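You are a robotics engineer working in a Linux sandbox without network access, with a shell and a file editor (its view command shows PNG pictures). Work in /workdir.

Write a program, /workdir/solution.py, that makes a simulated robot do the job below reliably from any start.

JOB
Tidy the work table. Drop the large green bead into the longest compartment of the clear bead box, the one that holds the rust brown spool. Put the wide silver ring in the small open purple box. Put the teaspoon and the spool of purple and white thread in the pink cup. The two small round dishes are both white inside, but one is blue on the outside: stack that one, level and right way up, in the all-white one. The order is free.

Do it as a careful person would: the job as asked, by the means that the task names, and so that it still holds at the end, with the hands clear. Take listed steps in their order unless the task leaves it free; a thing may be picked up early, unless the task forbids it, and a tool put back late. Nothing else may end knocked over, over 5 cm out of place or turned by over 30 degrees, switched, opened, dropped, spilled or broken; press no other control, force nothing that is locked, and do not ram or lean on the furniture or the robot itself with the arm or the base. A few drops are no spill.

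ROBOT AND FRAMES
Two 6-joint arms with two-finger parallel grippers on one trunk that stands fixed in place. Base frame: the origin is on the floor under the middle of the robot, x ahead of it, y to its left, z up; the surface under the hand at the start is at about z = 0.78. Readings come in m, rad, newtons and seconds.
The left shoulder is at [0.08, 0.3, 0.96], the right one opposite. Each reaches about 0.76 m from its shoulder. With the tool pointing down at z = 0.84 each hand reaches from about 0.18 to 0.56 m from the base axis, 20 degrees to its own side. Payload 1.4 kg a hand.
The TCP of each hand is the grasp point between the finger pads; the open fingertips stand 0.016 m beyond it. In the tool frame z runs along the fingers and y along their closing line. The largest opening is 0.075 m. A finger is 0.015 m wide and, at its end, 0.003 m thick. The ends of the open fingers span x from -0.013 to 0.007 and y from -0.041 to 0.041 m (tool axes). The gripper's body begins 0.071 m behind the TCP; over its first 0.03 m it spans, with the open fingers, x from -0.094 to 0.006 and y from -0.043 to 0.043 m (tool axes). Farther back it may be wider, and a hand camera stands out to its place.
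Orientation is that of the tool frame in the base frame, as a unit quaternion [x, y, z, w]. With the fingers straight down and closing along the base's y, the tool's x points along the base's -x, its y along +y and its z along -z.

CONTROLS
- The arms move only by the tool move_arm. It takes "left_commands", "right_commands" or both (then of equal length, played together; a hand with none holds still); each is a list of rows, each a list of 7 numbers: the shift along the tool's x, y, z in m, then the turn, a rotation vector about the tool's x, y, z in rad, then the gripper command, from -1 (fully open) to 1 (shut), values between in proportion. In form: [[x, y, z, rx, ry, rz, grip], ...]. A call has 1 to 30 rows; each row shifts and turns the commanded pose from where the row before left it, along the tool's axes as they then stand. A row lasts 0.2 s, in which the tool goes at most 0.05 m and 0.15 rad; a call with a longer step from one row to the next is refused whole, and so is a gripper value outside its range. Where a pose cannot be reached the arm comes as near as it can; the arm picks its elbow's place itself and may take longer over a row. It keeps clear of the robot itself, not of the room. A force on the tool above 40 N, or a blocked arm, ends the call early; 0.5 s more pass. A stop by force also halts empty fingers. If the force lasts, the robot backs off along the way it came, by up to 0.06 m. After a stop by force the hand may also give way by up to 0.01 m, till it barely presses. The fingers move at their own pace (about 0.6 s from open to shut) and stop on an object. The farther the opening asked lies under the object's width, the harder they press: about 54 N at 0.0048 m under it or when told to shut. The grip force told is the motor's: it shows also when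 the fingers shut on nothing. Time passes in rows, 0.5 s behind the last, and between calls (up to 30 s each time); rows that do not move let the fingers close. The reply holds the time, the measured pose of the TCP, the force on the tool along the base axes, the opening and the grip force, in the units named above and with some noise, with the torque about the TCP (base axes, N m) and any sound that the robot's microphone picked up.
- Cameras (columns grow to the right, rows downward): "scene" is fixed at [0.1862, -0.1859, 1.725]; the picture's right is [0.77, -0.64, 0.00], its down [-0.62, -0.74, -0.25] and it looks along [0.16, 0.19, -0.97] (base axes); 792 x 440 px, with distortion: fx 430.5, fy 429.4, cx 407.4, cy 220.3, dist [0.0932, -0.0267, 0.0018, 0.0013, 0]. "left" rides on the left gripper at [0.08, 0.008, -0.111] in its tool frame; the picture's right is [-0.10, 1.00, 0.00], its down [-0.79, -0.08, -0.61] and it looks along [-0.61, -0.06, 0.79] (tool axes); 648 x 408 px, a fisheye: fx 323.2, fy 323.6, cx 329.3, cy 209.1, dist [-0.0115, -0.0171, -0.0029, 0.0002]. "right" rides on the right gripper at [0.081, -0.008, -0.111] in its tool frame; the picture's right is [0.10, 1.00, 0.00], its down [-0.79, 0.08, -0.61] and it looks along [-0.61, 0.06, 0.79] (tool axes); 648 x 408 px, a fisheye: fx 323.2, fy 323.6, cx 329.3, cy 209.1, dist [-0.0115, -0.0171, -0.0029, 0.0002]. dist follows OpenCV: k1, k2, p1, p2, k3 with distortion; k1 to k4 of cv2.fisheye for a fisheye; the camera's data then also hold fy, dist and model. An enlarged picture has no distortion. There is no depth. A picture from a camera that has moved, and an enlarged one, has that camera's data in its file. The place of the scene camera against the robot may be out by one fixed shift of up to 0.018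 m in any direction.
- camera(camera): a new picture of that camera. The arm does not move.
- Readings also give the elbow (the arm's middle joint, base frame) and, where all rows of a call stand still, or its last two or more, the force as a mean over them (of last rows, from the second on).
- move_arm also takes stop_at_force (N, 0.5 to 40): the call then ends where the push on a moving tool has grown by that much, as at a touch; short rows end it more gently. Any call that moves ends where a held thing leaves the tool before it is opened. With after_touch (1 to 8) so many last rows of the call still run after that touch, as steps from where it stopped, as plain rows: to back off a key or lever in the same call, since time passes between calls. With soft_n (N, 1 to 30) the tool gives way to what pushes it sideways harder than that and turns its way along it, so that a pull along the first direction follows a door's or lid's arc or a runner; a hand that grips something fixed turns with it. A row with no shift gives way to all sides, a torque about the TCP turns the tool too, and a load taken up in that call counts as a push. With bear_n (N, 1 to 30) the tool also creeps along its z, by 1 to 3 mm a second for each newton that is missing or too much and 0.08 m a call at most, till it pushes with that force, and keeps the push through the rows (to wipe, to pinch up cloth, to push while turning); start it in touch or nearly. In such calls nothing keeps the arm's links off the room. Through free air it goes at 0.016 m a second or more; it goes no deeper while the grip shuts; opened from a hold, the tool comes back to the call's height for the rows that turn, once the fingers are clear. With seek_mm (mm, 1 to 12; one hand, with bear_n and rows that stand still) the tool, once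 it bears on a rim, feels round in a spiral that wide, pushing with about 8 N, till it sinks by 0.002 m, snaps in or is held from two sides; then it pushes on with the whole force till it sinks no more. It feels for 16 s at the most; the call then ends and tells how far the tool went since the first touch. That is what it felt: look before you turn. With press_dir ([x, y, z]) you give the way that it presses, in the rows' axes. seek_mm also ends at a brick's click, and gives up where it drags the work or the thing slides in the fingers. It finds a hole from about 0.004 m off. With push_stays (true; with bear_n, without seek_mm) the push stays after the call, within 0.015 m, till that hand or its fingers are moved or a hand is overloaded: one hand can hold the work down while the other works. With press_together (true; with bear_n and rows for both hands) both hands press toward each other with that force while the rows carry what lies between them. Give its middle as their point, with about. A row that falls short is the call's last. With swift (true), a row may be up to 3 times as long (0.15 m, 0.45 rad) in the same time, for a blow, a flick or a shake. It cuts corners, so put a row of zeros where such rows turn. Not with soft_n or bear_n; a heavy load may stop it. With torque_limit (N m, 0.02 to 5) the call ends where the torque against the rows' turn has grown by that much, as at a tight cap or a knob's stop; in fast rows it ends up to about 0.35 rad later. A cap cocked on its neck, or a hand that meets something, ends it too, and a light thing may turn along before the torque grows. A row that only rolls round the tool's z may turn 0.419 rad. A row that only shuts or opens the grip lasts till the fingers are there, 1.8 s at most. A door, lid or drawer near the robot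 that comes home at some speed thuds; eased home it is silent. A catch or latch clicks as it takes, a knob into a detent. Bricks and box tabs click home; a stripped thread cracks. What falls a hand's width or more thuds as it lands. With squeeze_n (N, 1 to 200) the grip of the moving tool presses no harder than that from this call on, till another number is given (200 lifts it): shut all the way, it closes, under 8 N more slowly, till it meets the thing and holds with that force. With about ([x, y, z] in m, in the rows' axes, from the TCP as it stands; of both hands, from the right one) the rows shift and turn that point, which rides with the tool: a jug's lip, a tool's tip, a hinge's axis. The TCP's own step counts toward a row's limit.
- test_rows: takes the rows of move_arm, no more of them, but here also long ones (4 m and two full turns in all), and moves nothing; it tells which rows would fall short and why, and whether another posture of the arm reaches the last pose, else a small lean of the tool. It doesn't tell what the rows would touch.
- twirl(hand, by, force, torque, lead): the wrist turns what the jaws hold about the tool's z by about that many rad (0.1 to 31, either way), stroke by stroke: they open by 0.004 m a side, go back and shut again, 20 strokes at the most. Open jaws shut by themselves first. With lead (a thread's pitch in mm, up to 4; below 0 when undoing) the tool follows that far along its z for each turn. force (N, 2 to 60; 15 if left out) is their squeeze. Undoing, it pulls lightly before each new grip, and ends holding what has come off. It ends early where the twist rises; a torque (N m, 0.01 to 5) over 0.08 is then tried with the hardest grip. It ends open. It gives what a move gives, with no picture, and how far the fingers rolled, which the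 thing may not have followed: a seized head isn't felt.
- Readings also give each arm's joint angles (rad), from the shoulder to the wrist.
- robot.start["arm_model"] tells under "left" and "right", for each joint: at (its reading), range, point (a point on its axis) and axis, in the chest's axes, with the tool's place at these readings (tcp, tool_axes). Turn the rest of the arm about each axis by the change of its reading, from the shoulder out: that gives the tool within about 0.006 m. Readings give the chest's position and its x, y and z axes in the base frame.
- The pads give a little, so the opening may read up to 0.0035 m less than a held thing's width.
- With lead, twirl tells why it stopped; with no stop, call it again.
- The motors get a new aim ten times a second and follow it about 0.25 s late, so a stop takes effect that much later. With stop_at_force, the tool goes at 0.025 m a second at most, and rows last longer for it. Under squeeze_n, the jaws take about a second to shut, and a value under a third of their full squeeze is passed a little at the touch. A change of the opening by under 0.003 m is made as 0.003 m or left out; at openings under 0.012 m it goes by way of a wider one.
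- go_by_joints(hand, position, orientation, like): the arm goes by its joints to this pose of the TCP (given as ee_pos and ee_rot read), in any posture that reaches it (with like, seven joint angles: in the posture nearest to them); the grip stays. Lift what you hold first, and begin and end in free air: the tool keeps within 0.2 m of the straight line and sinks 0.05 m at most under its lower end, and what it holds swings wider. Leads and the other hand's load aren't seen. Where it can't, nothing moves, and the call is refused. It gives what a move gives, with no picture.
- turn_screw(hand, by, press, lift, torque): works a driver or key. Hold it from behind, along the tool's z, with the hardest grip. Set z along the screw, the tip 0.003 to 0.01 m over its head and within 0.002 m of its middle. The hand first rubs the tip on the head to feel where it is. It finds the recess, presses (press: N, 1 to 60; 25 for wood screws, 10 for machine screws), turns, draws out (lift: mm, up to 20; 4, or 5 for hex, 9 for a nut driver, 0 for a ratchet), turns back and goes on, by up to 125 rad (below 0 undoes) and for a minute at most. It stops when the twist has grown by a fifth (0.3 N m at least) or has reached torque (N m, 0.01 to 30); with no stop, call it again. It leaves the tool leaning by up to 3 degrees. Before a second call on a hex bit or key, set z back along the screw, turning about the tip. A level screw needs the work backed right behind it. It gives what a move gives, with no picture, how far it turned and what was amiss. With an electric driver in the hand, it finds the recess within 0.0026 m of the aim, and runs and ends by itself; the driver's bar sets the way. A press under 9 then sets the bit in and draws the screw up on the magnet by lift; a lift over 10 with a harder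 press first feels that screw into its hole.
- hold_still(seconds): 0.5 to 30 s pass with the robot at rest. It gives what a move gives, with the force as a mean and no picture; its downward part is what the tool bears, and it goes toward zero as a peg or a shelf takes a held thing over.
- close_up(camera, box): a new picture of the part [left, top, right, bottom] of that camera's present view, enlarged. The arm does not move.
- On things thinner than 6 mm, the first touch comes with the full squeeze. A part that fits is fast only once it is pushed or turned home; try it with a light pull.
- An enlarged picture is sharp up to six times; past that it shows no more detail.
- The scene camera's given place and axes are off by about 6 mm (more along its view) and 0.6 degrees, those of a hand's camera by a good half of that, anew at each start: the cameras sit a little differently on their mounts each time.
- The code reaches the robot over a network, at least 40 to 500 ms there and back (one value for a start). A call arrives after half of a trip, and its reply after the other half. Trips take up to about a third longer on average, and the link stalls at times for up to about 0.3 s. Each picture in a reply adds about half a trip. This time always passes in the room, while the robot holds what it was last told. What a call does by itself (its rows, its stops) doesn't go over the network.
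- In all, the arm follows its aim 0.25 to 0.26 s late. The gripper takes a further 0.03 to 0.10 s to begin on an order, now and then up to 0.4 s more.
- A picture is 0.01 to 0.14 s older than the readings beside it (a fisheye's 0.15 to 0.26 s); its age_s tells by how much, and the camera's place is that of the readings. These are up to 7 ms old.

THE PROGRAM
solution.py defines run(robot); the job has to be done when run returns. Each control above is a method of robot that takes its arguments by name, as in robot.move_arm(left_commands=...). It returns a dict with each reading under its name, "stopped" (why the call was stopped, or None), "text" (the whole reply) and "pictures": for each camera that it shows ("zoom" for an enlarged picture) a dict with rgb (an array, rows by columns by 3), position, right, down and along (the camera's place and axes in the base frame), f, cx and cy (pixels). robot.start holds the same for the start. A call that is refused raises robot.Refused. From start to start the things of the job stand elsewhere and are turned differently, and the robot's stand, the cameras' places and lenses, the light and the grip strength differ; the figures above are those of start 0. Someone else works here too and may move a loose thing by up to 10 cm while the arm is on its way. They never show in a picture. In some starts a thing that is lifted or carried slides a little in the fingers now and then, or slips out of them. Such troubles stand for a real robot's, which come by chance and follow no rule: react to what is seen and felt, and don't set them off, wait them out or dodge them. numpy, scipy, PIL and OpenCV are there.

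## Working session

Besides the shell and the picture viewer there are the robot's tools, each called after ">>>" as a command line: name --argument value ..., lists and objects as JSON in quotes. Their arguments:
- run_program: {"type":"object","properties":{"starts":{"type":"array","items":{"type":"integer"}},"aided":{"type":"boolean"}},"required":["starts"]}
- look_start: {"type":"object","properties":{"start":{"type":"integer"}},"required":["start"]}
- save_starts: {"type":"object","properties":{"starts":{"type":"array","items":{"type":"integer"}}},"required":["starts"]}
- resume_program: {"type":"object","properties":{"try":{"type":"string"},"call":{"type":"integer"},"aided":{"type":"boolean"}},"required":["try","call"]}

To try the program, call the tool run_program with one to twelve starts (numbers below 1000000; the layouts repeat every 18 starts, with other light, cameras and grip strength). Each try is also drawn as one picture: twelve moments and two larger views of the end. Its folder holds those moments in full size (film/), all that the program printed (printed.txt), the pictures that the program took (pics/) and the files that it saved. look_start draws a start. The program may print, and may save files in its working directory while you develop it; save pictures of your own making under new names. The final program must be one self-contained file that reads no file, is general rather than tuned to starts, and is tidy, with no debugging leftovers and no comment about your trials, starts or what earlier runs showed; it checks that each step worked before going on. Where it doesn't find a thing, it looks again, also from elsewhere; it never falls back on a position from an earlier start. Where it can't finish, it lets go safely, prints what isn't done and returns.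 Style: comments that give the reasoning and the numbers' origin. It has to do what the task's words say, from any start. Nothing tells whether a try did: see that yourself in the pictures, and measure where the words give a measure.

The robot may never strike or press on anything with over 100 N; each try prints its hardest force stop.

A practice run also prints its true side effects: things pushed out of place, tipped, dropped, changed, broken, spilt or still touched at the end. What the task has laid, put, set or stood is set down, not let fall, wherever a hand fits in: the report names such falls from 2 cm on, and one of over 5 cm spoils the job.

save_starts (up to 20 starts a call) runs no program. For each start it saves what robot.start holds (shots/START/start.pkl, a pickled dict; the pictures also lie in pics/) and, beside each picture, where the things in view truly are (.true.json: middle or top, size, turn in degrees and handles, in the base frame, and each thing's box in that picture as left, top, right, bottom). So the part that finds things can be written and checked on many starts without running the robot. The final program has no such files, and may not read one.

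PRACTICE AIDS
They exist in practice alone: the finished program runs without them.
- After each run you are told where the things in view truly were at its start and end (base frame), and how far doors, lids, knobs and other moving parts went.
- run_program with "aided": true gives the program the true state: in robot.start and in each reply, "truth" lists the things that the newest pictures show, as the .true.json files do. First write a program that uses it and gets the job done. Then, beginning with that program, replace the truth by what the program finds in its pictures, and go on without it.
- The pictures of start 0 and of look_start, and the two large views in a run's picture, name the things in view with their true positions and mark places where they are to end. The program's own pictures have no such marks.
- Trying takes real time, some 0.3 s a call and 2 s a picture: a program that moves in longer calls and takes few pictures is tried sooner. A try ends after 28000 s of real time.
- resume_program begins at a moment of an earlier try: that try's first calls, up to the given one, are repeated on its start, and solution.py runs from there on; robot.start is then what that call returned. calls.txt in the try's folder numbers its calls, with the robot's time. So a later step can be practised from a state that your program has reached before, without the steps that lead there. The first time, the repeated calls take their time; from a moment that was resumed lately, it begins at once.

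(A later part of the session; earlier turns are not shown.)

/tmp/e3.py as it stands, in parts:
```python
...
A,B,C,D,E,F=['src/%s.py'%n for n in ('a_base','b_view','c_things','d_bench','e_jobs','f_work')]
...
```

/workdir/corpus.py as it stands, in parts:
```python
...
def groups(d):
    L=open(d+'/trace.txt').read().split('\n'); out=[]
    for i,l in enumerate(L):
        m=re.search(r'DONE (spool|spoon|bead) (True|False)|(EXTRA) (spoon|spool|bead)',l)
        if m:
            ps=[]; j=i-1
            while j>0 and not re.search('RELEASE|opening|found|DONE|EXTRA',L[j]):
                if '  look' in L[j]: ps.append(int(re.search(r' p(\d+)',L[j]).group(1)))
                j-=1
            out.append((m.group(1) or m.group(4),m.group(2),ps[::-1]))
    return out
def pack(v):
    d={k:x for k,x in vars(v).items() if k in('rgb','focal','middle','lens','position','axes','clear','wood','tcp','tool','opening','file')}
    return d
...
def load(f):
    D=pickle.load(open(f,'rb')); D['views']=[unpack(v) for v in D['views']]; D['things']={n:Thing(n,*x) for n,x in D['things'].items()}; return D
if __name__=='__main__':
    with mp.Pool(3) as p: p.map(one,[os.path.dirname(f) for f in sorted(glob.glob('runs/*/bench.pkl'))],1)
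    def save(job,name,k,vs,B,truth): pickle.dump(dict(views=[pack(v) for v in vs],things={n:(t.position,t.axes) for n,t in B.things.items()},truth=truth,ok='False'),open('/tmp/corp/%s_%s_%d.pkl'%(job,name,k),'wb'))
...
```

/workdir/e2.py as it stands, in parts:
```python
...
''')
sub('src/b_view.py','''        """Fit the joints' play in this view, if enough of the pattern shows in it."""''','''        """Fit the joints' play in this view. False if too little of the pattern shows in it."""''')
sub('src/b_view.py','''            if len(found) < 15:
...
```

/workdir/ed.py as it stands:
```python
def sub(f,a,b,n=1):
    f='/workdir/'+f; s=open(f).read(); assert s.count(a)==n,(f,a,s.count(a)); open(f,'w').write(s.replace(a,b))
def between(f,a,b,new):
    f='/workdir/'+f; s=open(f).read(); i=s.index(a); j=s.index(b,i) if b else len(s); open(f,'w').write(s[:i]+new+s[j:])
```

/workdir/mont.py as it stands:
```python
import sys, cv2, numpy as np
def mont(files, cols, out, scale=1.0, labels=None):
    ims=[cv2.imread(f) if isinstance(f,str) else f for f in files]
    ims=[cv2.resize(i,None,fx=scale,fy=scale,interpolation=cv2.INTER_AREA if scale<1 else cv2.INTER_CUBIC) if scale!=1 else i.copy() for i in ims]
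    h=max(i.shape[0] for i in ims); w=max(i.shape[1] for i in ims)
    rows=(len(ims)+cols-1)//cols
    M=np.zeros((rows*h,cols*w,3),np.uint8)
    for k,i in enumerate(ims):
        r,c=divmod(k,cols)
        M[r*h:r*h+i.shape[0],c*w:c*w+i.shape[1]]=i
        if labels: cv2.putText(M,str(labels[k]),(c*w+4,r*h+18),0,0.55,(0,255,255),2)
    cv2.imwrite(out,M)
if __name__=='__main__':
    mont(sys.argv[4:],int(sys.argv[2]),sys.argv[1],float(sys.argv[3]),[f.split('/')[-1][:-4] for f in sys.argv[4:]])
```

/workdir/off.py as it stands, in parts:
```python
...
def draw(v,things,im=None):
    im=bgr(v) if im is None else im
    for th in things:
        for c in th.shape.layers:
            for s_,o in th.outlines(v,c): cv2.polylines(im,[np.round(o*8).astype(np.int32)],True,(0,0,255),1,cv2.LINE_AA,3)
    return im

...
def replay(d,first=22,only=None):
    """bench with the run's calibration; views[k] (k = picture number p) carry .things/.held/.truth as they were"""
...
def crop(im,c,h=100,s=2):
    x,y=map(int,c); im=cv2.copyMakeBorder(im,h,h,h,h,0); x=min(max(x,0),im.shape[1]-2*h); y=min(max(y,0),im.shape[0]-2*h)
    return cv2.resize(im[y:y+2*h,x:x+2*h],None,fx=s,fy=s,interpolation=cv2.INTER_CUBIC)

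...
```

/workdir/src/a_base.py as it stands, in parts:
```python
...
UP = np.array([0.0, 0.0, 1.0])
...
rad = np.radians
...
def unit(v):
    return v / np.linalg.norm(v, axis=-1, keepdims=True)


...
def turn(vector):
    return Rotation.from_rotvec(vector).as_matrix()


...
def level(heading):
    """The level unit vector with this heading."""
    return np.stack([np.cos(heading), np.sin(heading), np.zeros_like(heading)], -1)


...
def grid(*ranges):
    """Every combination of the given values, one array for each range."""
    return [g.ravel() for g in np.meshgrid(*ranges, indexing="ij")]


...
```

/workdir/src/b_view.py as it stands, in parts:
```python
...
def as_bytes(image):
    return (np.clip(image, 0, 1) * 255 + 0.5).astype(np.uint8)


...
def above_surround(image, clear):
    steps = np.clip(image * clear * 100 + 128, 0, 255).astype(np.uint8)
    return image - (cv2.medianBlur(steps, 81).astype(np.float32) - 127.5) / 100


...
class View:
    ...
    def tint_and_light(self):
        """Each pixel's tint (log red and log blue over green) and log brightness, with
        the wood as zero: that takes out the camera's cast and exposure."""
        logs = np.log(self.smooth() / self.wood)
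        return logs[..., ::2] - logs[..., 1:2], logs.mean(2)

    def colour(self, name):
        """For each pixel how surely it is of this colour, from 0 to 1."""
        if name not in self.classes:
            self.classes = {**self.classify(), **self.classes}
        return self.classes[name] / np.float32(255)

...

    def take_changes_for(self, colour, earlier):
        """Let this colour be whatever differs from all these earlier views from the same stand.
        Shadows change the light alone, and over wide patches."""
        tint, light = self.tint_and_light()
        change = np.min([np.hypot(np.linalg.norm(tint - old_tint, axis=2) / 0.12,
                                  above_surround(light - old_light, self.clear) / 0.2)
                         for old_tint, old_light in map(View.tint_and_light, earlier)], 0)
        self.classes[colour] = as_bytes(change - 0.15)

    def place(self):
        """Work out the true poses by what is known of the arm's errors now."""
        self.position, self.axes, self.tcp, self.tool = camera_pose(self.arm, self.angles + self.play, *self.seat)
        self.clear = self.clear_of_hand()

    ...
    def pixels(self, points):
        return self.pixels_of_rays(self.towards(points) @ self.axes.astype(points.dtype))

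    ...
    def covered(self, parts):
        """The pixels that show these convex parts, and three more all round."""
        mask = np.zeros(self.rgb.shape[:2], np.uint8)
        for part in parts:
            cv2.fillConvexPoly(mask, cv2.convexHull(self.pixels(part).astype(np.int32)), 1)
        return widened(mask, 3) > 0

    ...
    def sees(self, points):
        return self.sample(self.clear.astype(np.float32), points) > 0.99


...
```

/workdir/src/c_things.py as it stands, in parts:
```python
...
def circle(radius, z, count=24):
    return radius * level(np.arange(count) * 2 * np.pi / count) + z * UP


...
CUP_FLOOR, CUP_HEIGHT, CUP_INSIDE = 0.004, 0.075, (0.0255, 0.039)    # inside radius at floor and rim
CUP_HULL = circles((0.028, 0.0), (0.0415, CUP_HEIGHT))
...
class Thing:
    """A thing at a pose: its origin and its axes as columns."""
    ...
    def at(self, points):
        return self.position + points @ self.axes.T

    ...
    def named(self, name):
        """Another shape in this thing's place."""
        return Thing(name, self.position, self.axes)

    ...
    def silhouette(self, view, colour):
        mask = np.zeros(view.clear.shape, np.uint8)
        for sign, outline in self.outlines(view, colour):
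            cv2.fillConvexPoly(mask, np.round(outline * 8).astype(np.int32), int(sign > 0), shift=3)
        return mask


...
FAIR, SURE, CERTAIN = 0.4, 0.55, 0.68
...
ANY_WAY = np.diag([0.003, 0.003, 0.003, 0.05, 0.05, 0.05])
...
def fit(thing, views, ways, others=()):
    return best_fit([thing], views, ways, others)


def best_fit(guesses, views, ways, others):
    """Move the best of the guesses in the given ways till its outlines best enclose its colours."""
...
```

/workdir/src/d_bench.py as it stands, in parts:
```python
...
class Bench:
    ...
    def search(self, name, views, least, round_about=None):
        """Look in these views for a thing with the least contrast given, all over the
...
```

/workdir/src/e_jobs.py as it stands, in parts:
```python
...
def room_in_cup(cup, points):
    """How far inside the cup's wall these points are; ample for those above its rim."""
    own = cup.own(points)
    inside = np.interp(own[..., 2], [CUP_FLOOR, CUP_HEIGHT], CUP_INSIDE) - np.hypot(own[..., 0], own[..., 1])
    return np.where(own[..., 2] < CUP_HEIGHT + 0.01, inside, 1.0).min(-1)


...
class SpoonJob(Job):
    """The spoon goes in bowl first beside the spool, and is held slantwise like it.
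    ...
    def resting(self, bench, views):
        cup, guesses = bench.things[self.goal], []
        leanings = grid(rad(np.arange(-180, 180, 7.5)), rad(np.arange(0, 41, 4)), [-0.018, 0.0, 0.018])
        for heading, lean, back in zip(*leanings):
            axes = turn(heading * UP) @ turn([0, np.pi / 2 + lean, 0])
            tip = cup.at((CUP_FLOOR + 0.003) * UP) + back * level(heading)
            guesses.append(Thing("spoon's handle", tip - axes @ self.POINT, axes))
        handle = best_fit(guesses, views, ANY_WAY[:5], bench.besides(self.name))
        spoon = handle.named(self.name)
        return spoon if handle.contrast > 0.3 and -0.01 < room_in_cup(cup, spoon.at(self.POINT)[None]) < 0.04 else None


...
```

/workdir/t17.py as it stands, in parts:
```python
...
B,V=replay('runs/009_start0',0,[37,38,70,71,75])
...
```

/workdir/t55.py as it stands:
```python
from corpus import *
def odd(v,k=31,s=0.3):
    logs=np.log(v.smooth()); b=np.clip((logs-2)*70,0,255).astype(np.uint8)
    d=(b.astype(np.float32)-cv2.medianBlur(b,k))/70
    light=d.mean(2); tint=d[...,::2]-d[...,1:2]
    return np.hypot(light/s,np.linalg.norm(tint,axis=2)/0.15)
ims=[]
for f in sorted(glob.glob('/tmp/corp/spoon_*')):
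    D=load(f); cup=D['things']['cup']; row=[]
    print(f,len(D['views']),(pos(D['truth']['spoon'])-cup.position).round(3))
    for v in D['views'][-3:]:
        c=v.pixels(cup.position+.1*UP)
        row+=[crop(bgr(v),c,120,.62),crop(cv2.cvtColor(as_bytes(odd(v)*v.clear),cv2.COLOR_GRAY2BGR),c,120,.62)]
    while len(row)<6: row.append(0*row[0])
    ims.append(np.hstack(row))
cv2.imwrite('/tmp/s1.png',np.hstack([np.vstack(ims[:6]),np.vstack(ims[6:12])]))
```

```bash
cd /workdir; sed -n 50,100p off.py; python3 t55.py 2>&1 | tail -14; python3 -c "
import cv2; print(cv2.imread('/tmp/s1.png').shape)"
```

```text
    P=th.shape.period; dy=np.degrees((heading_of(th.axes[:,0])-rad(t['yaw'])+P/2)%P-P/2) if P else 0
    return '(%.1f %.1f %.1f|%.0f c%.2f s%.2f)'%(*e,dy,th.contrast,th.seen)
def draw(v,things,im=None):
    im=bgr(v) if im is None else im
    for th in things:
        for c in th.shape.layers:
            for s_,o in th.outlines(v,c): cv2.polylines(im,[np.round(o*8).astype(np.int32)],True,(0,0,255),1,cv2.LINE_AA,3)
    return im

def bench_of(d):
    log,arms,views,T=calibrated(d); B=Bench(arms[0].robot); B.arms=arms
    for a in arms:
        q=posture(a,*PARKED); a.aim=q-a.zeros; a.readings[a.name+'_joint angles']=np.insert(a.aim,2,0)
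    B.take_stock(views)
    return B,views,T
def clutter_pic(B):
    h=(B.clutter<0).sum(2); im=cv2.applyColorMap((h*20).clip(0,255).astype(np.uint8),cv2.COLORMAP_JET); im[h==0]=255
    im=cv2.resize(im,None,fx=6,fy=6,interpolation=cv2.INTER_NEAREST)
    for th in B.things.values():
        p=(th.at(th.shape.points)[:,:2]-REACH_LOW)/VOXEL*6+3; cv2.polylines(im,[cv2.convexHull(p[:,::-1].astype(np.int32))],True,(0,0,0))
    return im

def replay(d,first=22,only=None):
    """bench with the run's calibration; views[k] (k = picture number p) carry .things/.held/.truth as they were"""
    log=pickle.load(open(d+'/log.pkl','rb')); S=pickle.load(open(d+'/bench.pkl','rb')); B=Bench(Fake(log[0][3])); rd=B.arms[0].readings
    arms={a.name:a for a in B.arms}
    for a,x in zip(B.arms,S['cal']): a.offsets,a.mount,a.kin.shift=x
    B.mat,B.scale=[mkslab(x) for x in S.get('slabs',(None,None))]; B.clutter=S['clutter']; B.things={n:Thing(n,*v) for n,v in S['things'].items()}
    files=sorted((f for f in glob.glob(d+'/pics/*.png') if not f.split('/')[-1].startswith('000') and not f.endswith('scene.png') and not f.endswith('zoom.png')),key=lambda f:int(f.split('/')[-1].split('_')[0]))
    k=0; views={}; T=truth_of(log[0][3]); st=None
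    for name,n,kw,r in log[1:]:
        if name=='note':
            if r[0]=='state': st=r[1]
            if r[0]=='play' and k in views:
                v=views[k]; v.play=r[1]; v.place(); v.arm.play=r[1]; v.held={x[0]:Thing(*x).out_of(*arms[a].pose) for a,x in st['held'].items()}
            if r[0]=='play': arms[c].play=r[1]
        elif name=='camera':
            c=kw['camera']; T.update(truth_of(r)); k+=1
            if (k>first and (only is None or k in only)) or arms[c].wood is None:
                p=dict(r['pictures'][c]); p['rgb']=cv2.imread(files[k-1])[...,::-1].copy()
                v=View(arms[c],p); v.file=files[k-1]; v.n=n; v.k=k; v.truth=dict(T)
                v.things={n:Thing(n,*x) for n,x in st['things'].items()}
                v.held={x[0]:Thing(*x).out_of(*arms[a].pose) for a,x in st['held'].items()}
                v.held_own={x[0]:(arms[a],arms[a].pose,Thing(*x)) for a,x in st['held'].items()}
                v.readings=dict(rd)
                if k>first: views[k]=v
        elif name in('move_arm','hold_still'): rd.update(r)
    return B,views
def crop(im,c,h=100,s=2):
    x,y=map(int,c); im=cv2.copyMakeBorder(im,h,h,h,h,0); x=min(max(x,0),im.shape[1]-2*h); y=min(max(y,0),im.shape[0]-2*h)
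    return cv2.resize(im[y:y+2*h,x:x+2*h],None,fx=s,fy=s,interpolation=cv2.INTER_CUBIC)
/tmp/corp/spoon_009_start0_2.pkl 2 [ 0.009 -0.007  0.095]
/tmp/corp/spoon_010_start16_2.pkl 3 [-0.009  0.021  0.074]
/tmp/corp/spoon_010_start2_2.pkl 3 [-0.006  0.048  0.063]
/tmp/corp/spoon_010_start7_0.pkl 3 [-0.007 -0.044  0.009]
/tmp/corp/spoon_013_start16_2.pkl 4 [ 0.031 -0.015  0.072]
/tmp/corp/spoon_013_start16_3.pkl 3 [ 0.031 -0.014  0.072]
/tmp/corp/spoon_031_start109_2.pkl 4 [0.001 0.031 0.073]
/tmp/corp/spoon_035_start218_2.pkl 3 [-0.005 -0.033  0.072]
/tmp/corp/spoon_038_start313_0.pkl 3 [-0.009  0.022  0.073]
/tmp/corp/spoon_038_start314_0.pkl 3 [-0.015 -0.011  0.073]
/tmp/corp/spoon_038_start314_1.pkl 3 [-0.016 -0.011  0.073]
/tmp/corp/spoon_038_start314_2.pkl 3 [-0.015 -0.011  0.073]
(894, 1788, 3)
```

View /tmp/s1.png

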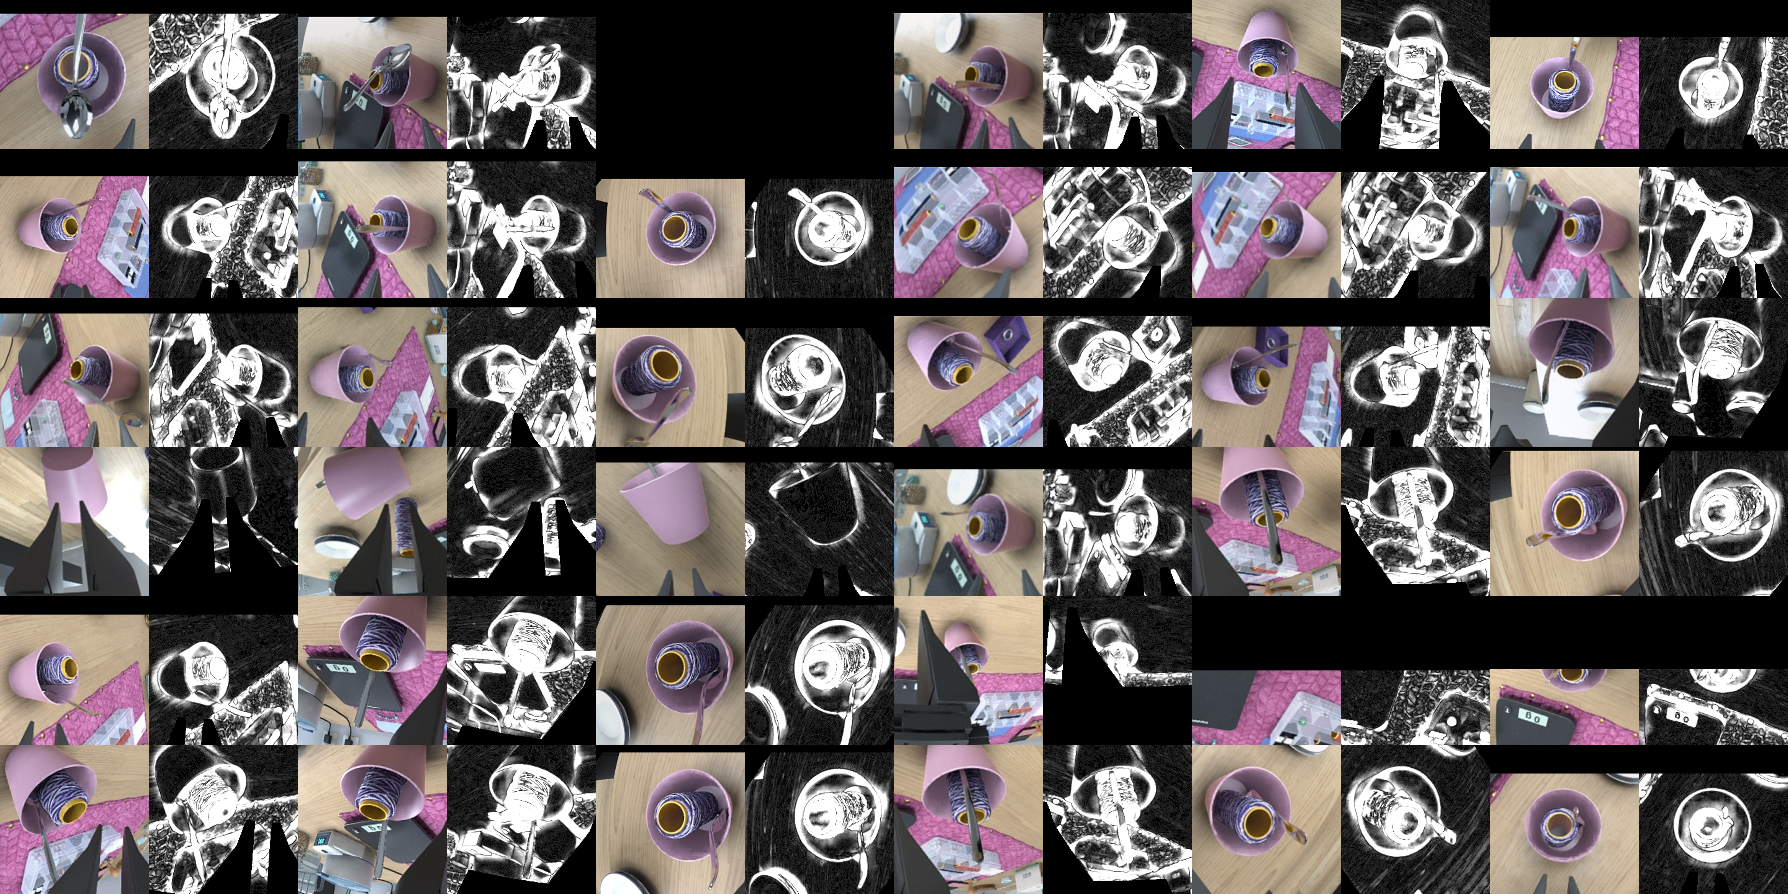

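```bash
cd /workdir; cat > corpus2.py <<'EOF'
"""watcher's final views (with the earlier ones) and steep spoonless views of the cup"""
from corpus import *
def one2(d):
    name=d.split('/')[-1]
    if int(name[:3])<18: return
    L=open(d+'/trace.txt').read().split('\n'); W=[]
    for i,l in enumerate(L):
        if 'RELEASE spoon' in l:
            after=[x for x in L[i:i+8] if '  look' in x]
            done=[x for x in L[i:i+30] if 'DONE spoon' in x]
            if not after or not done: continue
            hand=after[0].split('look')[1].split()[0]
            ps=[]; j=i
            while j>0 and 'GRASP' not in L[j]:
                if '  look '+hand in L[j]: ps.append(int(re.search(r' p(\d+)',L[j]).group(1)))
                j-=1
            if len(ps)>=4: W.append((ps[3],ps[2],int(re.search(r' p(\d+)',after[0]).group(1)),done[0]))
    try: B,V=replay(d,0,set(range(1,23))|{p for w in W for p in w[:3]})
    except Exception as e: print(d,'fail',repr(e)); return
    for k,w in enumerate(W):
        vs=[V[p] for p in w[:3]]
        if np.linalg.norm(vs[0].position-vs[2].position)>0.01: continue
        pickle.dump(dict(views=[pack(v) for v in vs],things={n:(t.position,t.axes) for n,t in vs[-1].things.items()},truth=vs[-1].truth,ok=w[3]),open('/tmp/corp/watch_%s_%d.pkl'%(name,k),'wb'))
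    cup=B.things['cup']
    vs=[V[p] for p in range(1,23) if p in V and unit(V[p].position-cup.middle)[2]>np.sin(1.1) and V[p].sees(cup.at(CUP_HULL)[None]).mean()>.9]
    if vs: pickle.dump(dict(views=[pack(v) for v in vs],things={n:(t.position,t.axes) for n,t in B.things.items()},truth=None,ok=''),open('/tmp/corp/steep_%s_0.pkl'%name,'wb'))
if __name__=='__main__':
    with mp.Pool(3) as p: p.map(one2,[os.path.dirname(f) for f in sorted(glob.glob('runs/*/bench.pkl'))],1)
EOF
time python3 corpus2.py 2>&1 | tail; ls /tmp/corp | cut -d_ -f1 | sort | uniq -c
```

```text
     76 bead
     73 spool
     12 spoon
     33 steep
     59 watch
real	0m16.067s
user	0m25.305s
sys	0m5.714s
```

```bash
cd /workdir; cat > t56.py <<'EOF'
from corpus import *
import copy
def odd(v):
    tint,light=v.tint_and_light()
    return np.linalg.norm([above_surround(im,v.clear)/s for im,s in((tint[...,0],.15),(tint[...,1],.15),(light,.4))],axis=0)
def check(v,cup,spool):
    guesses=[]
    for heading,lean,back in zip(*grid(rad(np.arange(-180,180,7.5)),rad(np.arange(0,41,4)),[-0.018,0,0.018])):
        axes=turn(heading*UP)@turn([0,np.pi/2+lean,0]); tip=cup.at((CUP_FLOOR+.003)*UP)+back*level(heading)
        guesses.append(Thing("spoon's handle",tip-axes@SpoonJob.POINT,axes))
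    b=copy.copy(v); b.clear=v.clear&~v.covered([cup.at(CUP_HULL*1.04)]+([spool.at(spool.shape.points)] if spool else []))
    h=best_fit(guesses,[b],ANY_WAY[:5],[]); return h,b
def job(f):
    D=load(f); out=[]; T=D['things']; cup=T['cup']; spool=T.get('spool')
    if spool and np.linalg.norm((spool.middle-cup.position)[:2])>.04: spool=None
    if 'watch' in f:
        v=D['views'][2]; v.colour('wood'); n=fit(cup,[v],cup.level_ways); cup=n if n.contrast>FAIR else cup
        v.take_changes_for('silver',D['views'][:2]); vs=[v]
    else:
        vs=[v for v in D['views'] if unit(v.position-cup.middle)[2]>np.sin(1.05)]
        for v in vs: v.colour('wood'); v.classes['silver']=as_bytes(odd(v)-.15)
    for v in vs:
        h,b=check(v,cup,spool); c=v.pixels(cup.position+.1*UP)
        area=(h.silhouette(b,'silver')*b.clear).sum()
        im=np.hstack([crop(bgr(v),c,110,.6),crop(draw(b,[h],cv2.cvtColor(as_bytes(b.colour('silver')*b.clear+.25*~b.clear),cv2.COLOR_GRAY2BGR)),c,110,.6)])
        cv2.putText(im,'%.2f s%.2f a%d'%(h.contrast,h.seen,area),(134,12),0,.4,(0,255,255),1); cv2.putText(im,f.split('_',1)[1][:-4],(2,12),0,.4,(0,0,255),1)
        out.append((h.contrast,h.seen,area,room_in_cup(cup,h.named('spoon').at(SpoonJob.POINT)[None]),im))
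    return out
if __name__=='__main__':
    with mp.Pool(3) as p: R=sum(p.map(job,sorted(glob.glob('/tmp/corp/%s_*'%sys.argv[1])),1),[])
    R.sort(key=lambda r:r[0]*(1 if sys.argv[1]!='steep' else -1))
    print(' '.join('%.2f/%.2f/%.3f'%(r[0],r[1],r[3]) for r in R))
    ims=[r[-1] for r in R][:36]
    while len(ims)%6: ims.append(0*ims[0])
    cv2.imwrite('/tmp/s1.png',np.vstack([np.hstack(ims[k:k+6]) for k in range(0,len(ims),6)]))
EOF
time python3 t56.py watch
```

```text
0.00/0.00/0.026 0.00/0.00/0.026 0.17/0.20/0.006 0.34/1.00/0.008 0.35/0.38/0.019 0.38/0.89/0.021 0.40/0.52/0.005 0.46/0.67/0.008 0.46/0.55/0.008 0.46/0.70/0.009 0.49/0.61/0.007 0.51/0.71/0.009 0.51/0.66/0.009 0.53/0.64/0.007 0.53/1.00/0.014 0.55/0.49/0.019 0.56/1.00/0.019 0.56/0.95/0.003 0.56/0.70/0.010 0.57/0.60/0.010 0.59/0.70/0.006 0.61/0.75/0.020 0.62/0.41/0.012 0.63/0.75/0.001 0.64/0.90/0.020 0.64/1.00/0.025 0.64/0.85/0.019 0.64/0.72/0.009 0.64/0.56/0.018 0.65/0.95/0.019 0.66/0.65/0.012 0.67/1.00/0.023 0.68/0.82/0.019 0.69/0.74/0.016 0.69/1.00/0.022 0.69/0.93/0.023 0.69/0.67/0.008 0.70/0.65/0.007 0.70/0.98/0.017 0.71/0.85/0.020 0.71/1.00/0.019 0.71/0.91/0.018 0.71/0.61/-0.000 0.73/0.87/0.001 0.73/0.84/0.022 0.73/0.95/0.020 0.73/0.64/-0.003 0.74/0.83/0.021 0.75/1.00/0.010 0.75/0.84/0.016 0.75/0.98/0.023 0.76/0.97/0.018 0.76/0.94/0.018 0.76/0.94/0.015 0.76/1.00/0.022 0.79/0.89/0.019 0.80/1.00/0.020 0.81/0.60/0.002 0.81/0.96/0.026
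real	0m10.525s
user	0m20.422s
sys	0m0.137s
```

View /tmp/s1.png

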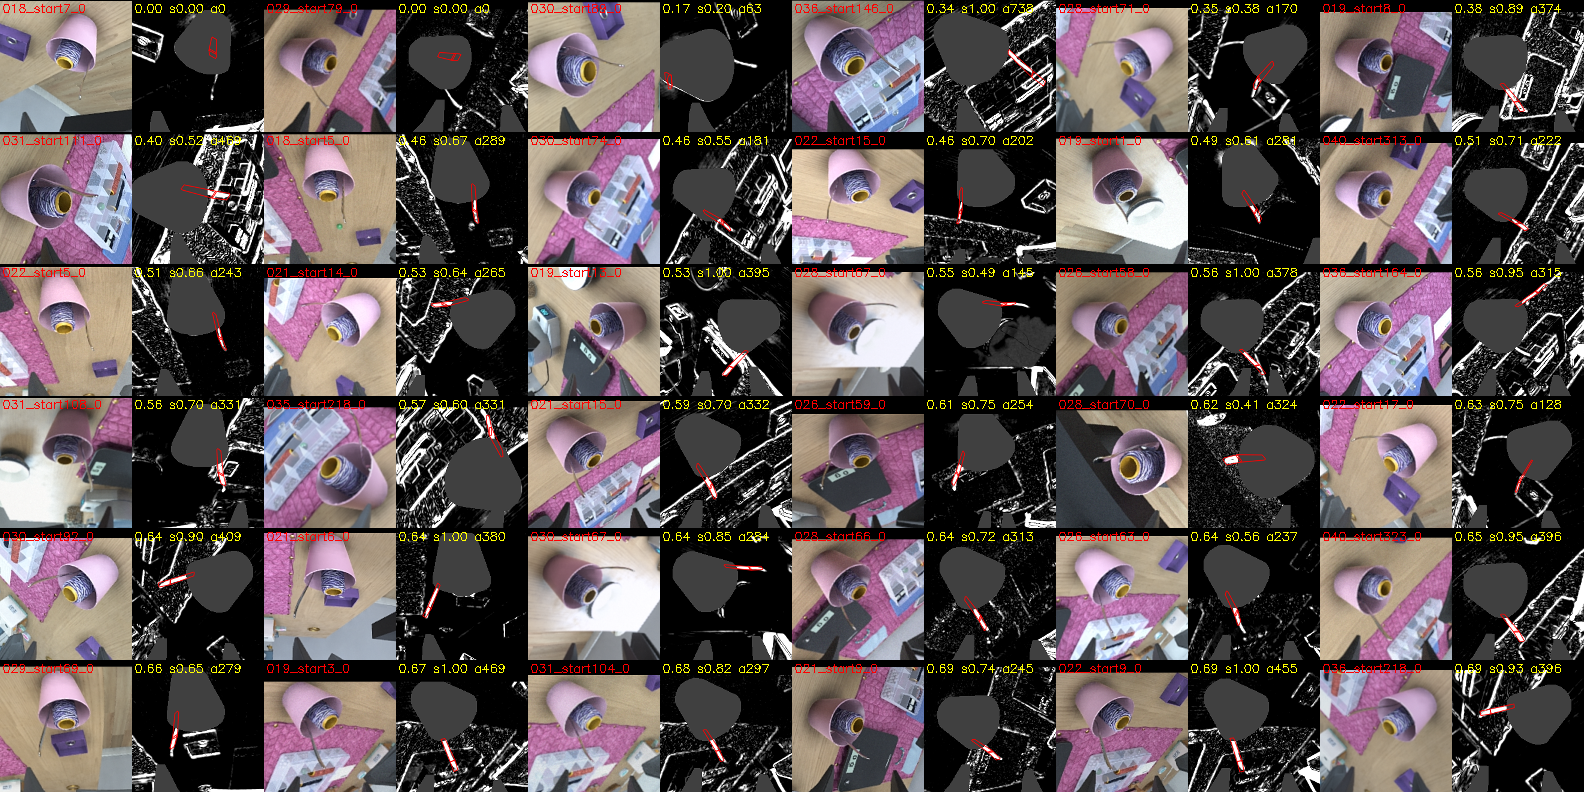

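```bash
cd /workdir; cat > t57.py <<'EOF'
from corpus import *
for f in sorted(glob.glob('/tmp/corp/watch_*'))[::2]:
    D=load(f); V=D['views']; cup=D['things']['cup']; s=f.split('_',1)[1][:-4]
    for a,b in((0,1),(1,2)):
        L=[V[k].tint_and_light()[1].astype(np.float32) for k in(a,b)]
        t0=time.time()
        try: cc,H=cv2.findTransformECC(L[1],L[0],np.eye(3,dtype=np.float32),cv2.MOTION_HOMOGRAPHY,(3,20,1e-4),V[a].clear.astype(np.uint8),5)
        except cv2.error: s+=' fail'; continue
        c=V[b].pixels(cup.position+.1*UP); q=H@[*c,1]
        s+='  | ecc %s cc%.3f t%.2f pose %s'%((q[:2]/q[2]-c).round(1),cc,time.time()-t0,(V[a].pixels(cup.position+.1*UP)-c).round(1))
    print(s)
EOF
python3 t57.py
```

```text
018_start11_0  | ecc [-1.2  0.4] cc0.941 t0.04 pose [0.  0.6]  | ecc [0.5 0.5] cc0.932 t0.13 pose [-0.8  0.9]
018_start2_0  | ecc [-1.7 -6.8] cc0.884 t0.14 pose [0.5 0.1]  | ecc [ 2.6 10.2] cc0.863 t0.22 pose [0.6 0.4]
018_start7_0  | ecc [-0.4 -0.7] cc0.851 t0.11 pose [-0.4  0.2]  | ecc [1.4 2.2] cc0.885 t0.21 pose [-1.3  0.5]
019_start13_0  | ecc [-0.9 -0.5] cc0.920 t0.22 pose [ 0.5 -0.7]  | ecc [2.4 4.5] cc0.905 t0.21 pose [ 1.  -2.3]
019_start3_0  | ecc [ 5.  -3.4] cc0.844 t0.21 pose [0.4 1.3]  | ecc [-3.3  3.2] cc0.838 t0.21 pose [0.7 0.7]
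019_start8_0  | ecc [-1.  -3.4] cc0.845 t0.21 pose [-0.5 -0.4]  | ecc [-2.8  2.7] cc0.919 t0.21 pose [-1.3 -1.5]
021_start12_0  | ecc [ 0.8 -1.3] cc0.845 t0.06 pose [-0.2 -0. ]  | ecc [-1.   1.4] cc0.884 t0.22 pose [0.2 0.5]
021_start15_0  | ecc [ 2.  -2.5] cc0.846 t0.21 pose [-0.5 -0.3]  | ecc [ 0.2 -1.2] cc0.831 t0.21 pose [-0.6 -1.4]
021_start9_0  | ecc [ 0.1 -5.4] cc0.878 t0.21 pose [-0.2 -0.4]  | ecc [-0.6  3.1] cc0.859 t0.21 pose [-0.4 -0.6]
022_start15_0  | ecc [-1.2 -0.6] cc0.877 t0.21 pose [ 0.6 -0.4]  | ecc [-1.4 -1.2] cc0.904 t0.19 pose [ 0.9 -0.6]
022_start17_0  | ecc [1.1 0.8] cc0.934 t0.15 pose [0.5 0.4]  | ecc [-3.7 -2.1] cc0.950 t0.21 pose [-0.   1.5]
022_start9_0  | ecc [-0.4 -0.7] cc0.801 t0.20 pose [-0.2  0.2]  | ecc [-0.8  3.1] cc0.647 t0.21 pose [0.5 0.5]
026_start59_0  | ecc [ 5.8 -1.7] cc0.883 t0.21 pose [ 0.2 -0.2]  | ecc [-2.3  0.7] cc0.876 t0.18 pose [0.6 0.1]
026_start62_0  | ecc [-2.   1.6] cc0.953 t0.14 pose [0.1 0.1]  | ecc [ 0.6 -0.1] cc0.955 t0.09 pose [-0.4  0.9]
028_start64_0  | ecc [-5.9  0.1] cc0.876 t0.18 pose [-0.9  0.5]  | ecc [0.8 0.4] cc0.863 t0.15 pose [-1.5  0.6]
028_start67_0  | ecc [-3.3  2.3] cc0.933 t0.16 pose [0.1 0.2]  | ecc [ 4.1 -1.6] cc0.936 t0.21 pose [0.4 0.5]
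028_start70_0  | ecc [-0.7 -0.5] cc0.989 t0.05 pose [-0.4 -0.3]  | ecc [-0.7  0.3] cc0.985 t0.04 pose [-1.1 -0.8]
029_start65_0  | ecc [0.  0.6] cc0.877 t0.16 pose [ 0.  -0.2]  | ecc [5.6 5.1] cc0.903 t0.21 pose [-0.6 -0.5]
029_start69_0  | ecc [0.9 0.2] cc0.894 t0.09 pose [0.  0.7]  | ecc [0.2 1.3] cc0.848 t0.04 pose [-0.2  1.8]
029_start79_0  | ecc [ 1.4 -3.7] cc0.817 t0.21 pose [ 0.1 -0.2]  | ecc [-2.3  3.6] cc0.864 t0.21 pose [ 0.1 -0.8]
030_start67_0  | ecc [-2.7  1.8] cc0.937 t0.15 pose [0.3 0.2]  | ecc [ 4.2 -2.3] cc0.919 t0.21 pose [-0.8  0.6]
030_start85_0  | ecc [-3.8  2.6] cc0.921 t0.21 pose [0.2 0.3]  | ecc [ 3.9 -1.3] cc0.928 t0.21 pose [0.5 0.4]
030_start92_0  | ecc [1.7 1.5] cc0.904 t0.17 pose [ 0.9 -0.6]  | ecc [-0.3 -1.3] cc0.908 t0.15 pose [0.9 0.5]
031_start105_0  | ecc [ 0.3 -0.9] cc0.833 t0.10 pose [0.1 0.2]  | ecc [0.1 1.3] cc0.790 t0.06 pose [0.5 0.7]
031_start108_0  | ecc [-1.3 -0.3] cc0.876 t0.15 pose [0.4 0.3]  | ecc [1.8 0.9] cc0.910 t0.13 pose [1.1 0.7]
031_start111_0  | ecc [-1.4 -1.1] cc0.907 t0.07 pose [-1.5 -1.5]  | ecc [-1.3 -1.3] cc0.921 t0.05 pose [-2.2 -2.3]
036_start128_0  | ecc [0.5 1.5] cc0.843 t0.23 pose [-0.3  0.1]  | ecc [-0.4 -1.5] cc0.848 t0.22 pose [0.3 1. ]
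036_start164_0  | ecc [-0.6 -2.3] cc0.862 t0.10 pose [-0.2 -0.5]  | ecc [2.2 7.4] cc0.777 t0.23 pose [-0.5 -1.5]
040_start313_0  | ecc [ 0.2 -2.4] cc0.828 t0.22 pose [-0.6 -0. ]  | ecc [-1.7  2.2] cc0.885 t0.22 pose [-0.9 -1.4]
040_start323_0  | ecc [ 1.3 -4.5] cc0.922 t0.22 pose [ 0.  -0.9]  | ecc [1.9 4.6] cc0.792 t0.22 pose [-0.5 -2. ]
```

```bash
cd /workdir; python3 - <<'EOF'
from ed import *
import re
s=open('src/b_view.py').read()
old=s[s.index('    def take_changes_for'):s.index('    def place(self):')]
new='''    def take_changes_for(self, colour, earlier):
        """Let this colour be whatever differs from all these earlier views from the same stand."""
        def change(old):    # a resting hand creeps by a pixel or two; shadows change the light alone, over wide patches
            warp = cv2.estimateAffine2D(old.pixels(ahead), self.pixels(ahead))[0]
            old_tint, old_light = (cv2.warpAffine(image, warp, light.shape[::-1]) for image in old.tint_and_light())
            return np.hypot(np.linalg.norm(tint - old_tint, axis=2) / 0.12,
                            above_surround(light - old_light, self.clear) / 0.2)

        (tint, light), ahead = self.tint_and_light(), self.position + circle(0.15, 0.3) @ self.axes.T
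        self.classes[colour] = as_bytes(np.min([change(old) for old in earlier], 0) - 0.15)

'''
open('src/b_view.py','w').write(s.replace(old,new))
EOF
time python3 t56.py watch
```

```text
0.00/0.00/0.008 0.36/0.34/0.011 0.42/1.00/0.009 0.45/0.11/0.022 0.45/0.40/0.009 0.47/0.17/-0.012 0.49/0.51/0.011 0.50/0.67/0.009 0.51/0.60/0.014 0.53/0.72/0.010 0.53/0.70/0.008 0.56/0.49/0.019 0.57/0.97/0.024 0.57/0.65/0.011 0.60/0.92/0.018 0.62/0.58/0.018 0.63/0.64/0.006 0.63/0.57/0.011 0.64/0.93/0.021 0.64/1.00/0.023 0.64/0.84/0.017 0.64/0.71/0.008 0.65/0.69/0.005 0.65/0.40/0.012 0.65/0.60/0.019 0.66/0.73/0.019 0.67/0.64/0.015 0.69/1.00/0.025 0.69/0.57/0.010 0.70/0.80/0.020 0.71/0.76/0.017 0.71/1.00/0.019 0.72/0.74/0.012 0.72/0.64/0.007 0.73/0.95/0.022 0.73/0.63/0.001 0.73/0.89/0.006 0.73/0.92/0.011 0.74/0.85/0.023 0.74/1.00/0.018 0.75/1.00/0.009 0.75/0.83/0.021 0.75/0.87/0.024 0.76/0.98/0.022 0.76/0.98/0.024 0.78/0.91/0.022 0.79/0.96/0.012 0.79/0.94/0.020 0.79/0.65/0.008 0.79/1.00/0.021 0.79/1.00/0.018 0.80/0.95/0.013 0.80/0.80/0.019 0.81/0.95/0.023 0.82/0.62/-0.005 0.84/0.96/0.019 0.84/0.99/0.023 0.87/0.77/-0.001 0.89/0.63/0.004
real	0m11.157s
user	0m21.710s
sys	0m0.159s
```

View /tmp/s1.png

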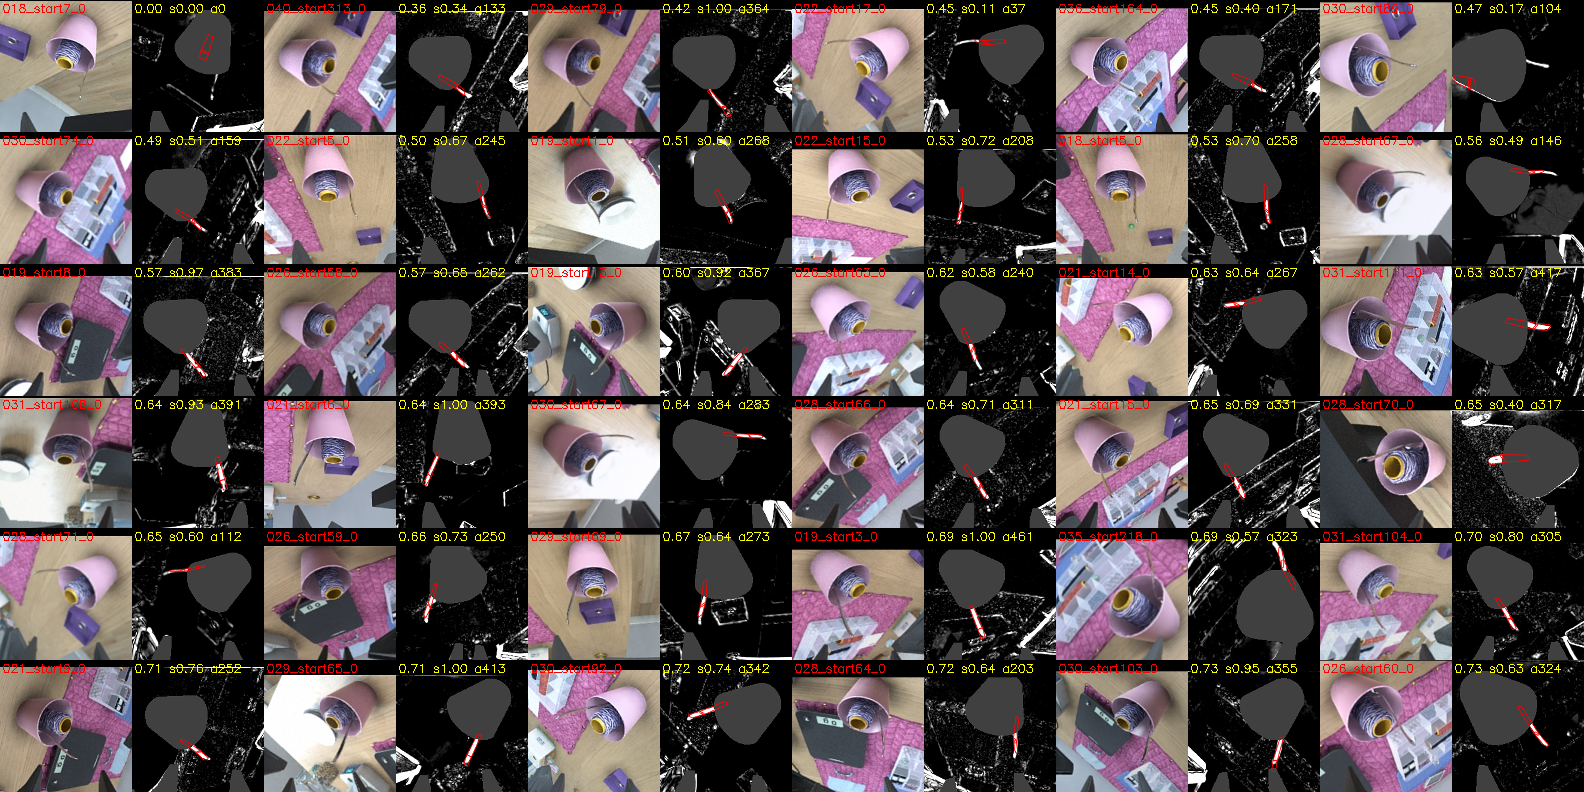

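```bash
cd /workdir; python3 - <<'EOF'
s=open('t56.py').read()
s=s.replace("for heading,lean,back in zip(*grid(rad(np.arange(-180,180,7.5)),rad(np.arange(0,41,4)),[-0.018,0,0.018])):","for heading,lean,back,roll in zip(*grid(rad(np.arange(-180,180,7.5)),rad(np.arange(0,41,4)),[-0.018,0,0.018],rad([-90,0,90,180]))):")
s=s.replace("@turn([0,np.pi/2+lean,0]);","@turn([0,np.pi/2+lean,0])@turn([roll,0,0]);").replace("CUP_HULL*1.04","CUP_HULL*[1.1,1.1,1]")
open('t56.py','w').write(s)
EOF
time python3 t56.py watch; cp /tmp/s1.png /tmp/s2.png;  python3 t56.py spoon; cp /tmp/s1.png /tmp/s3.png; python3 t56.py steep; python3 -c "
import cv2,numpy as np
a,b,c=[cv2.imread('/tmp/s%d.png'%k) for k in(2,3,1)]
cv2.imwrite('/tmp/s4.png',np.vstack([a[:264],b,c[:396]]))"
```

```text
0.00/0.00/0.008 0.34/0.37/0.011 0.43/0.10/0.024 0.50/0.58/0.012 0.51/0.69/0.008 0.51/0.49/0.010 0.51/0.73/0.008 0.58/0.62/0.010 0.59/0.85/0.023 0.60/0.61/0.017 0.60/0.67/0.012 0.61/0.79/0.010 0.63/0.96/0.008 0.64/0.41/0.008 0.66/0.72/0.001 0.67/0.90/0.021 0.69/0.88/0.014 0.69/0.87/0.008 0.70/1.00/0.001 0.70/1.00/0.025 0.70/0.74/0.005 0.71/0.80/0.021 0.71/0.91/0.006 0.71/0.79/0.003 0.72/0.95/0.006 0.72/0.86/0.021 0.72/0.97/0.002 0.72/0.67/0.007 0.73/0.95/0.018 0.73/0.58/0.004 0.74/0.78/0.008 0.75/0.70/0.022 0.76/0.61/-0.000 0.76/1.00/0.006 0.77/0.89/0.014 0.77/1.00/0.001 0.77/0.88/0.002 0.77/0.77/0.008 0.78/0.68/0.009 0.78/0.94/0.003 0.79/0.89/0.016 0.79/1.00/0.007 0.79/1.00/0.018 0.80/1.00/0.025 0.80/1.00/0.006 0.82/1.00/0.009 0.82/0.75/0.005 0.83/1.00/0.018 0.83/0.91/0.001 0.84/0.75/0.007 0.84/0.85/0.010 0.85/1.00/0.005 0.85/0.84/-0.002 0.86/0.97/0.006 0.87/0.73/0.002 0.87/0.78/0.007 0.89/0.84/0.006 0.90/0.62/0.002 0.90/0.91/0.006
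0.22/1.00/-0.035 0.29/0.86/0.023 0.36/1.00/-0.029 0.38/0.63/1.000 0.45/1.00/-0.055 0.49/0.95/1.000 0.52/0.16/0.002 0.52/0.06/1.000 0.56/0.40/0.017 0.73/0.82/-0.021 0.76/0.61/-0.025 0.80/0.47/0.017
0.61/0.73/1.000 0.59/0.73/1.000 0.52/1.00/-0.044 0.50/0.65/1.000 0.48/0.97/-0.035 0.47/0.98/-0.037 0.43/0.63/1.000 0.40/0.77/1.000 0.40/0.79/1.000 0.40/0.39/1.000 0.39/0.82/1.000 0.38/0.85/1.000 0.38/1.00/1.000 0.37/0.85/0.023 0.37/0.78/0.035 0.35/0.67/-0.017 0.34/1.00/0.009 0.33/0.50/-0.013 0.30/1.00/0.026 0.29/0.94/1.000 0.26/0.96/1.000 0.25/0.98/1.000 0.25/1.00/0.018 0.25/1.00/-0.009 0.24/0.76/-0.017 0.23/1.00/0.009 0.23/0.65/-0.002 0.22/1.00/-0.003 0.22/1.00/0.009 0.21/1.00/0.015 0.18/0.21/1.000 0.17/1.00/-0.003 0.17/1.00/0.014 0.17/1.00/0.014 0.17/1.00/0.013 0.16/1.00/1.000 0.16/0.60/0.008 0.16/0.60/0.008 0.14/1.00/0.013 0.14/1.00/0.010 0.13/1.00/0.003 0.12/1.00/0.011
real	0m28.243s
user	0m55.575s
sys	0m0.150s
```

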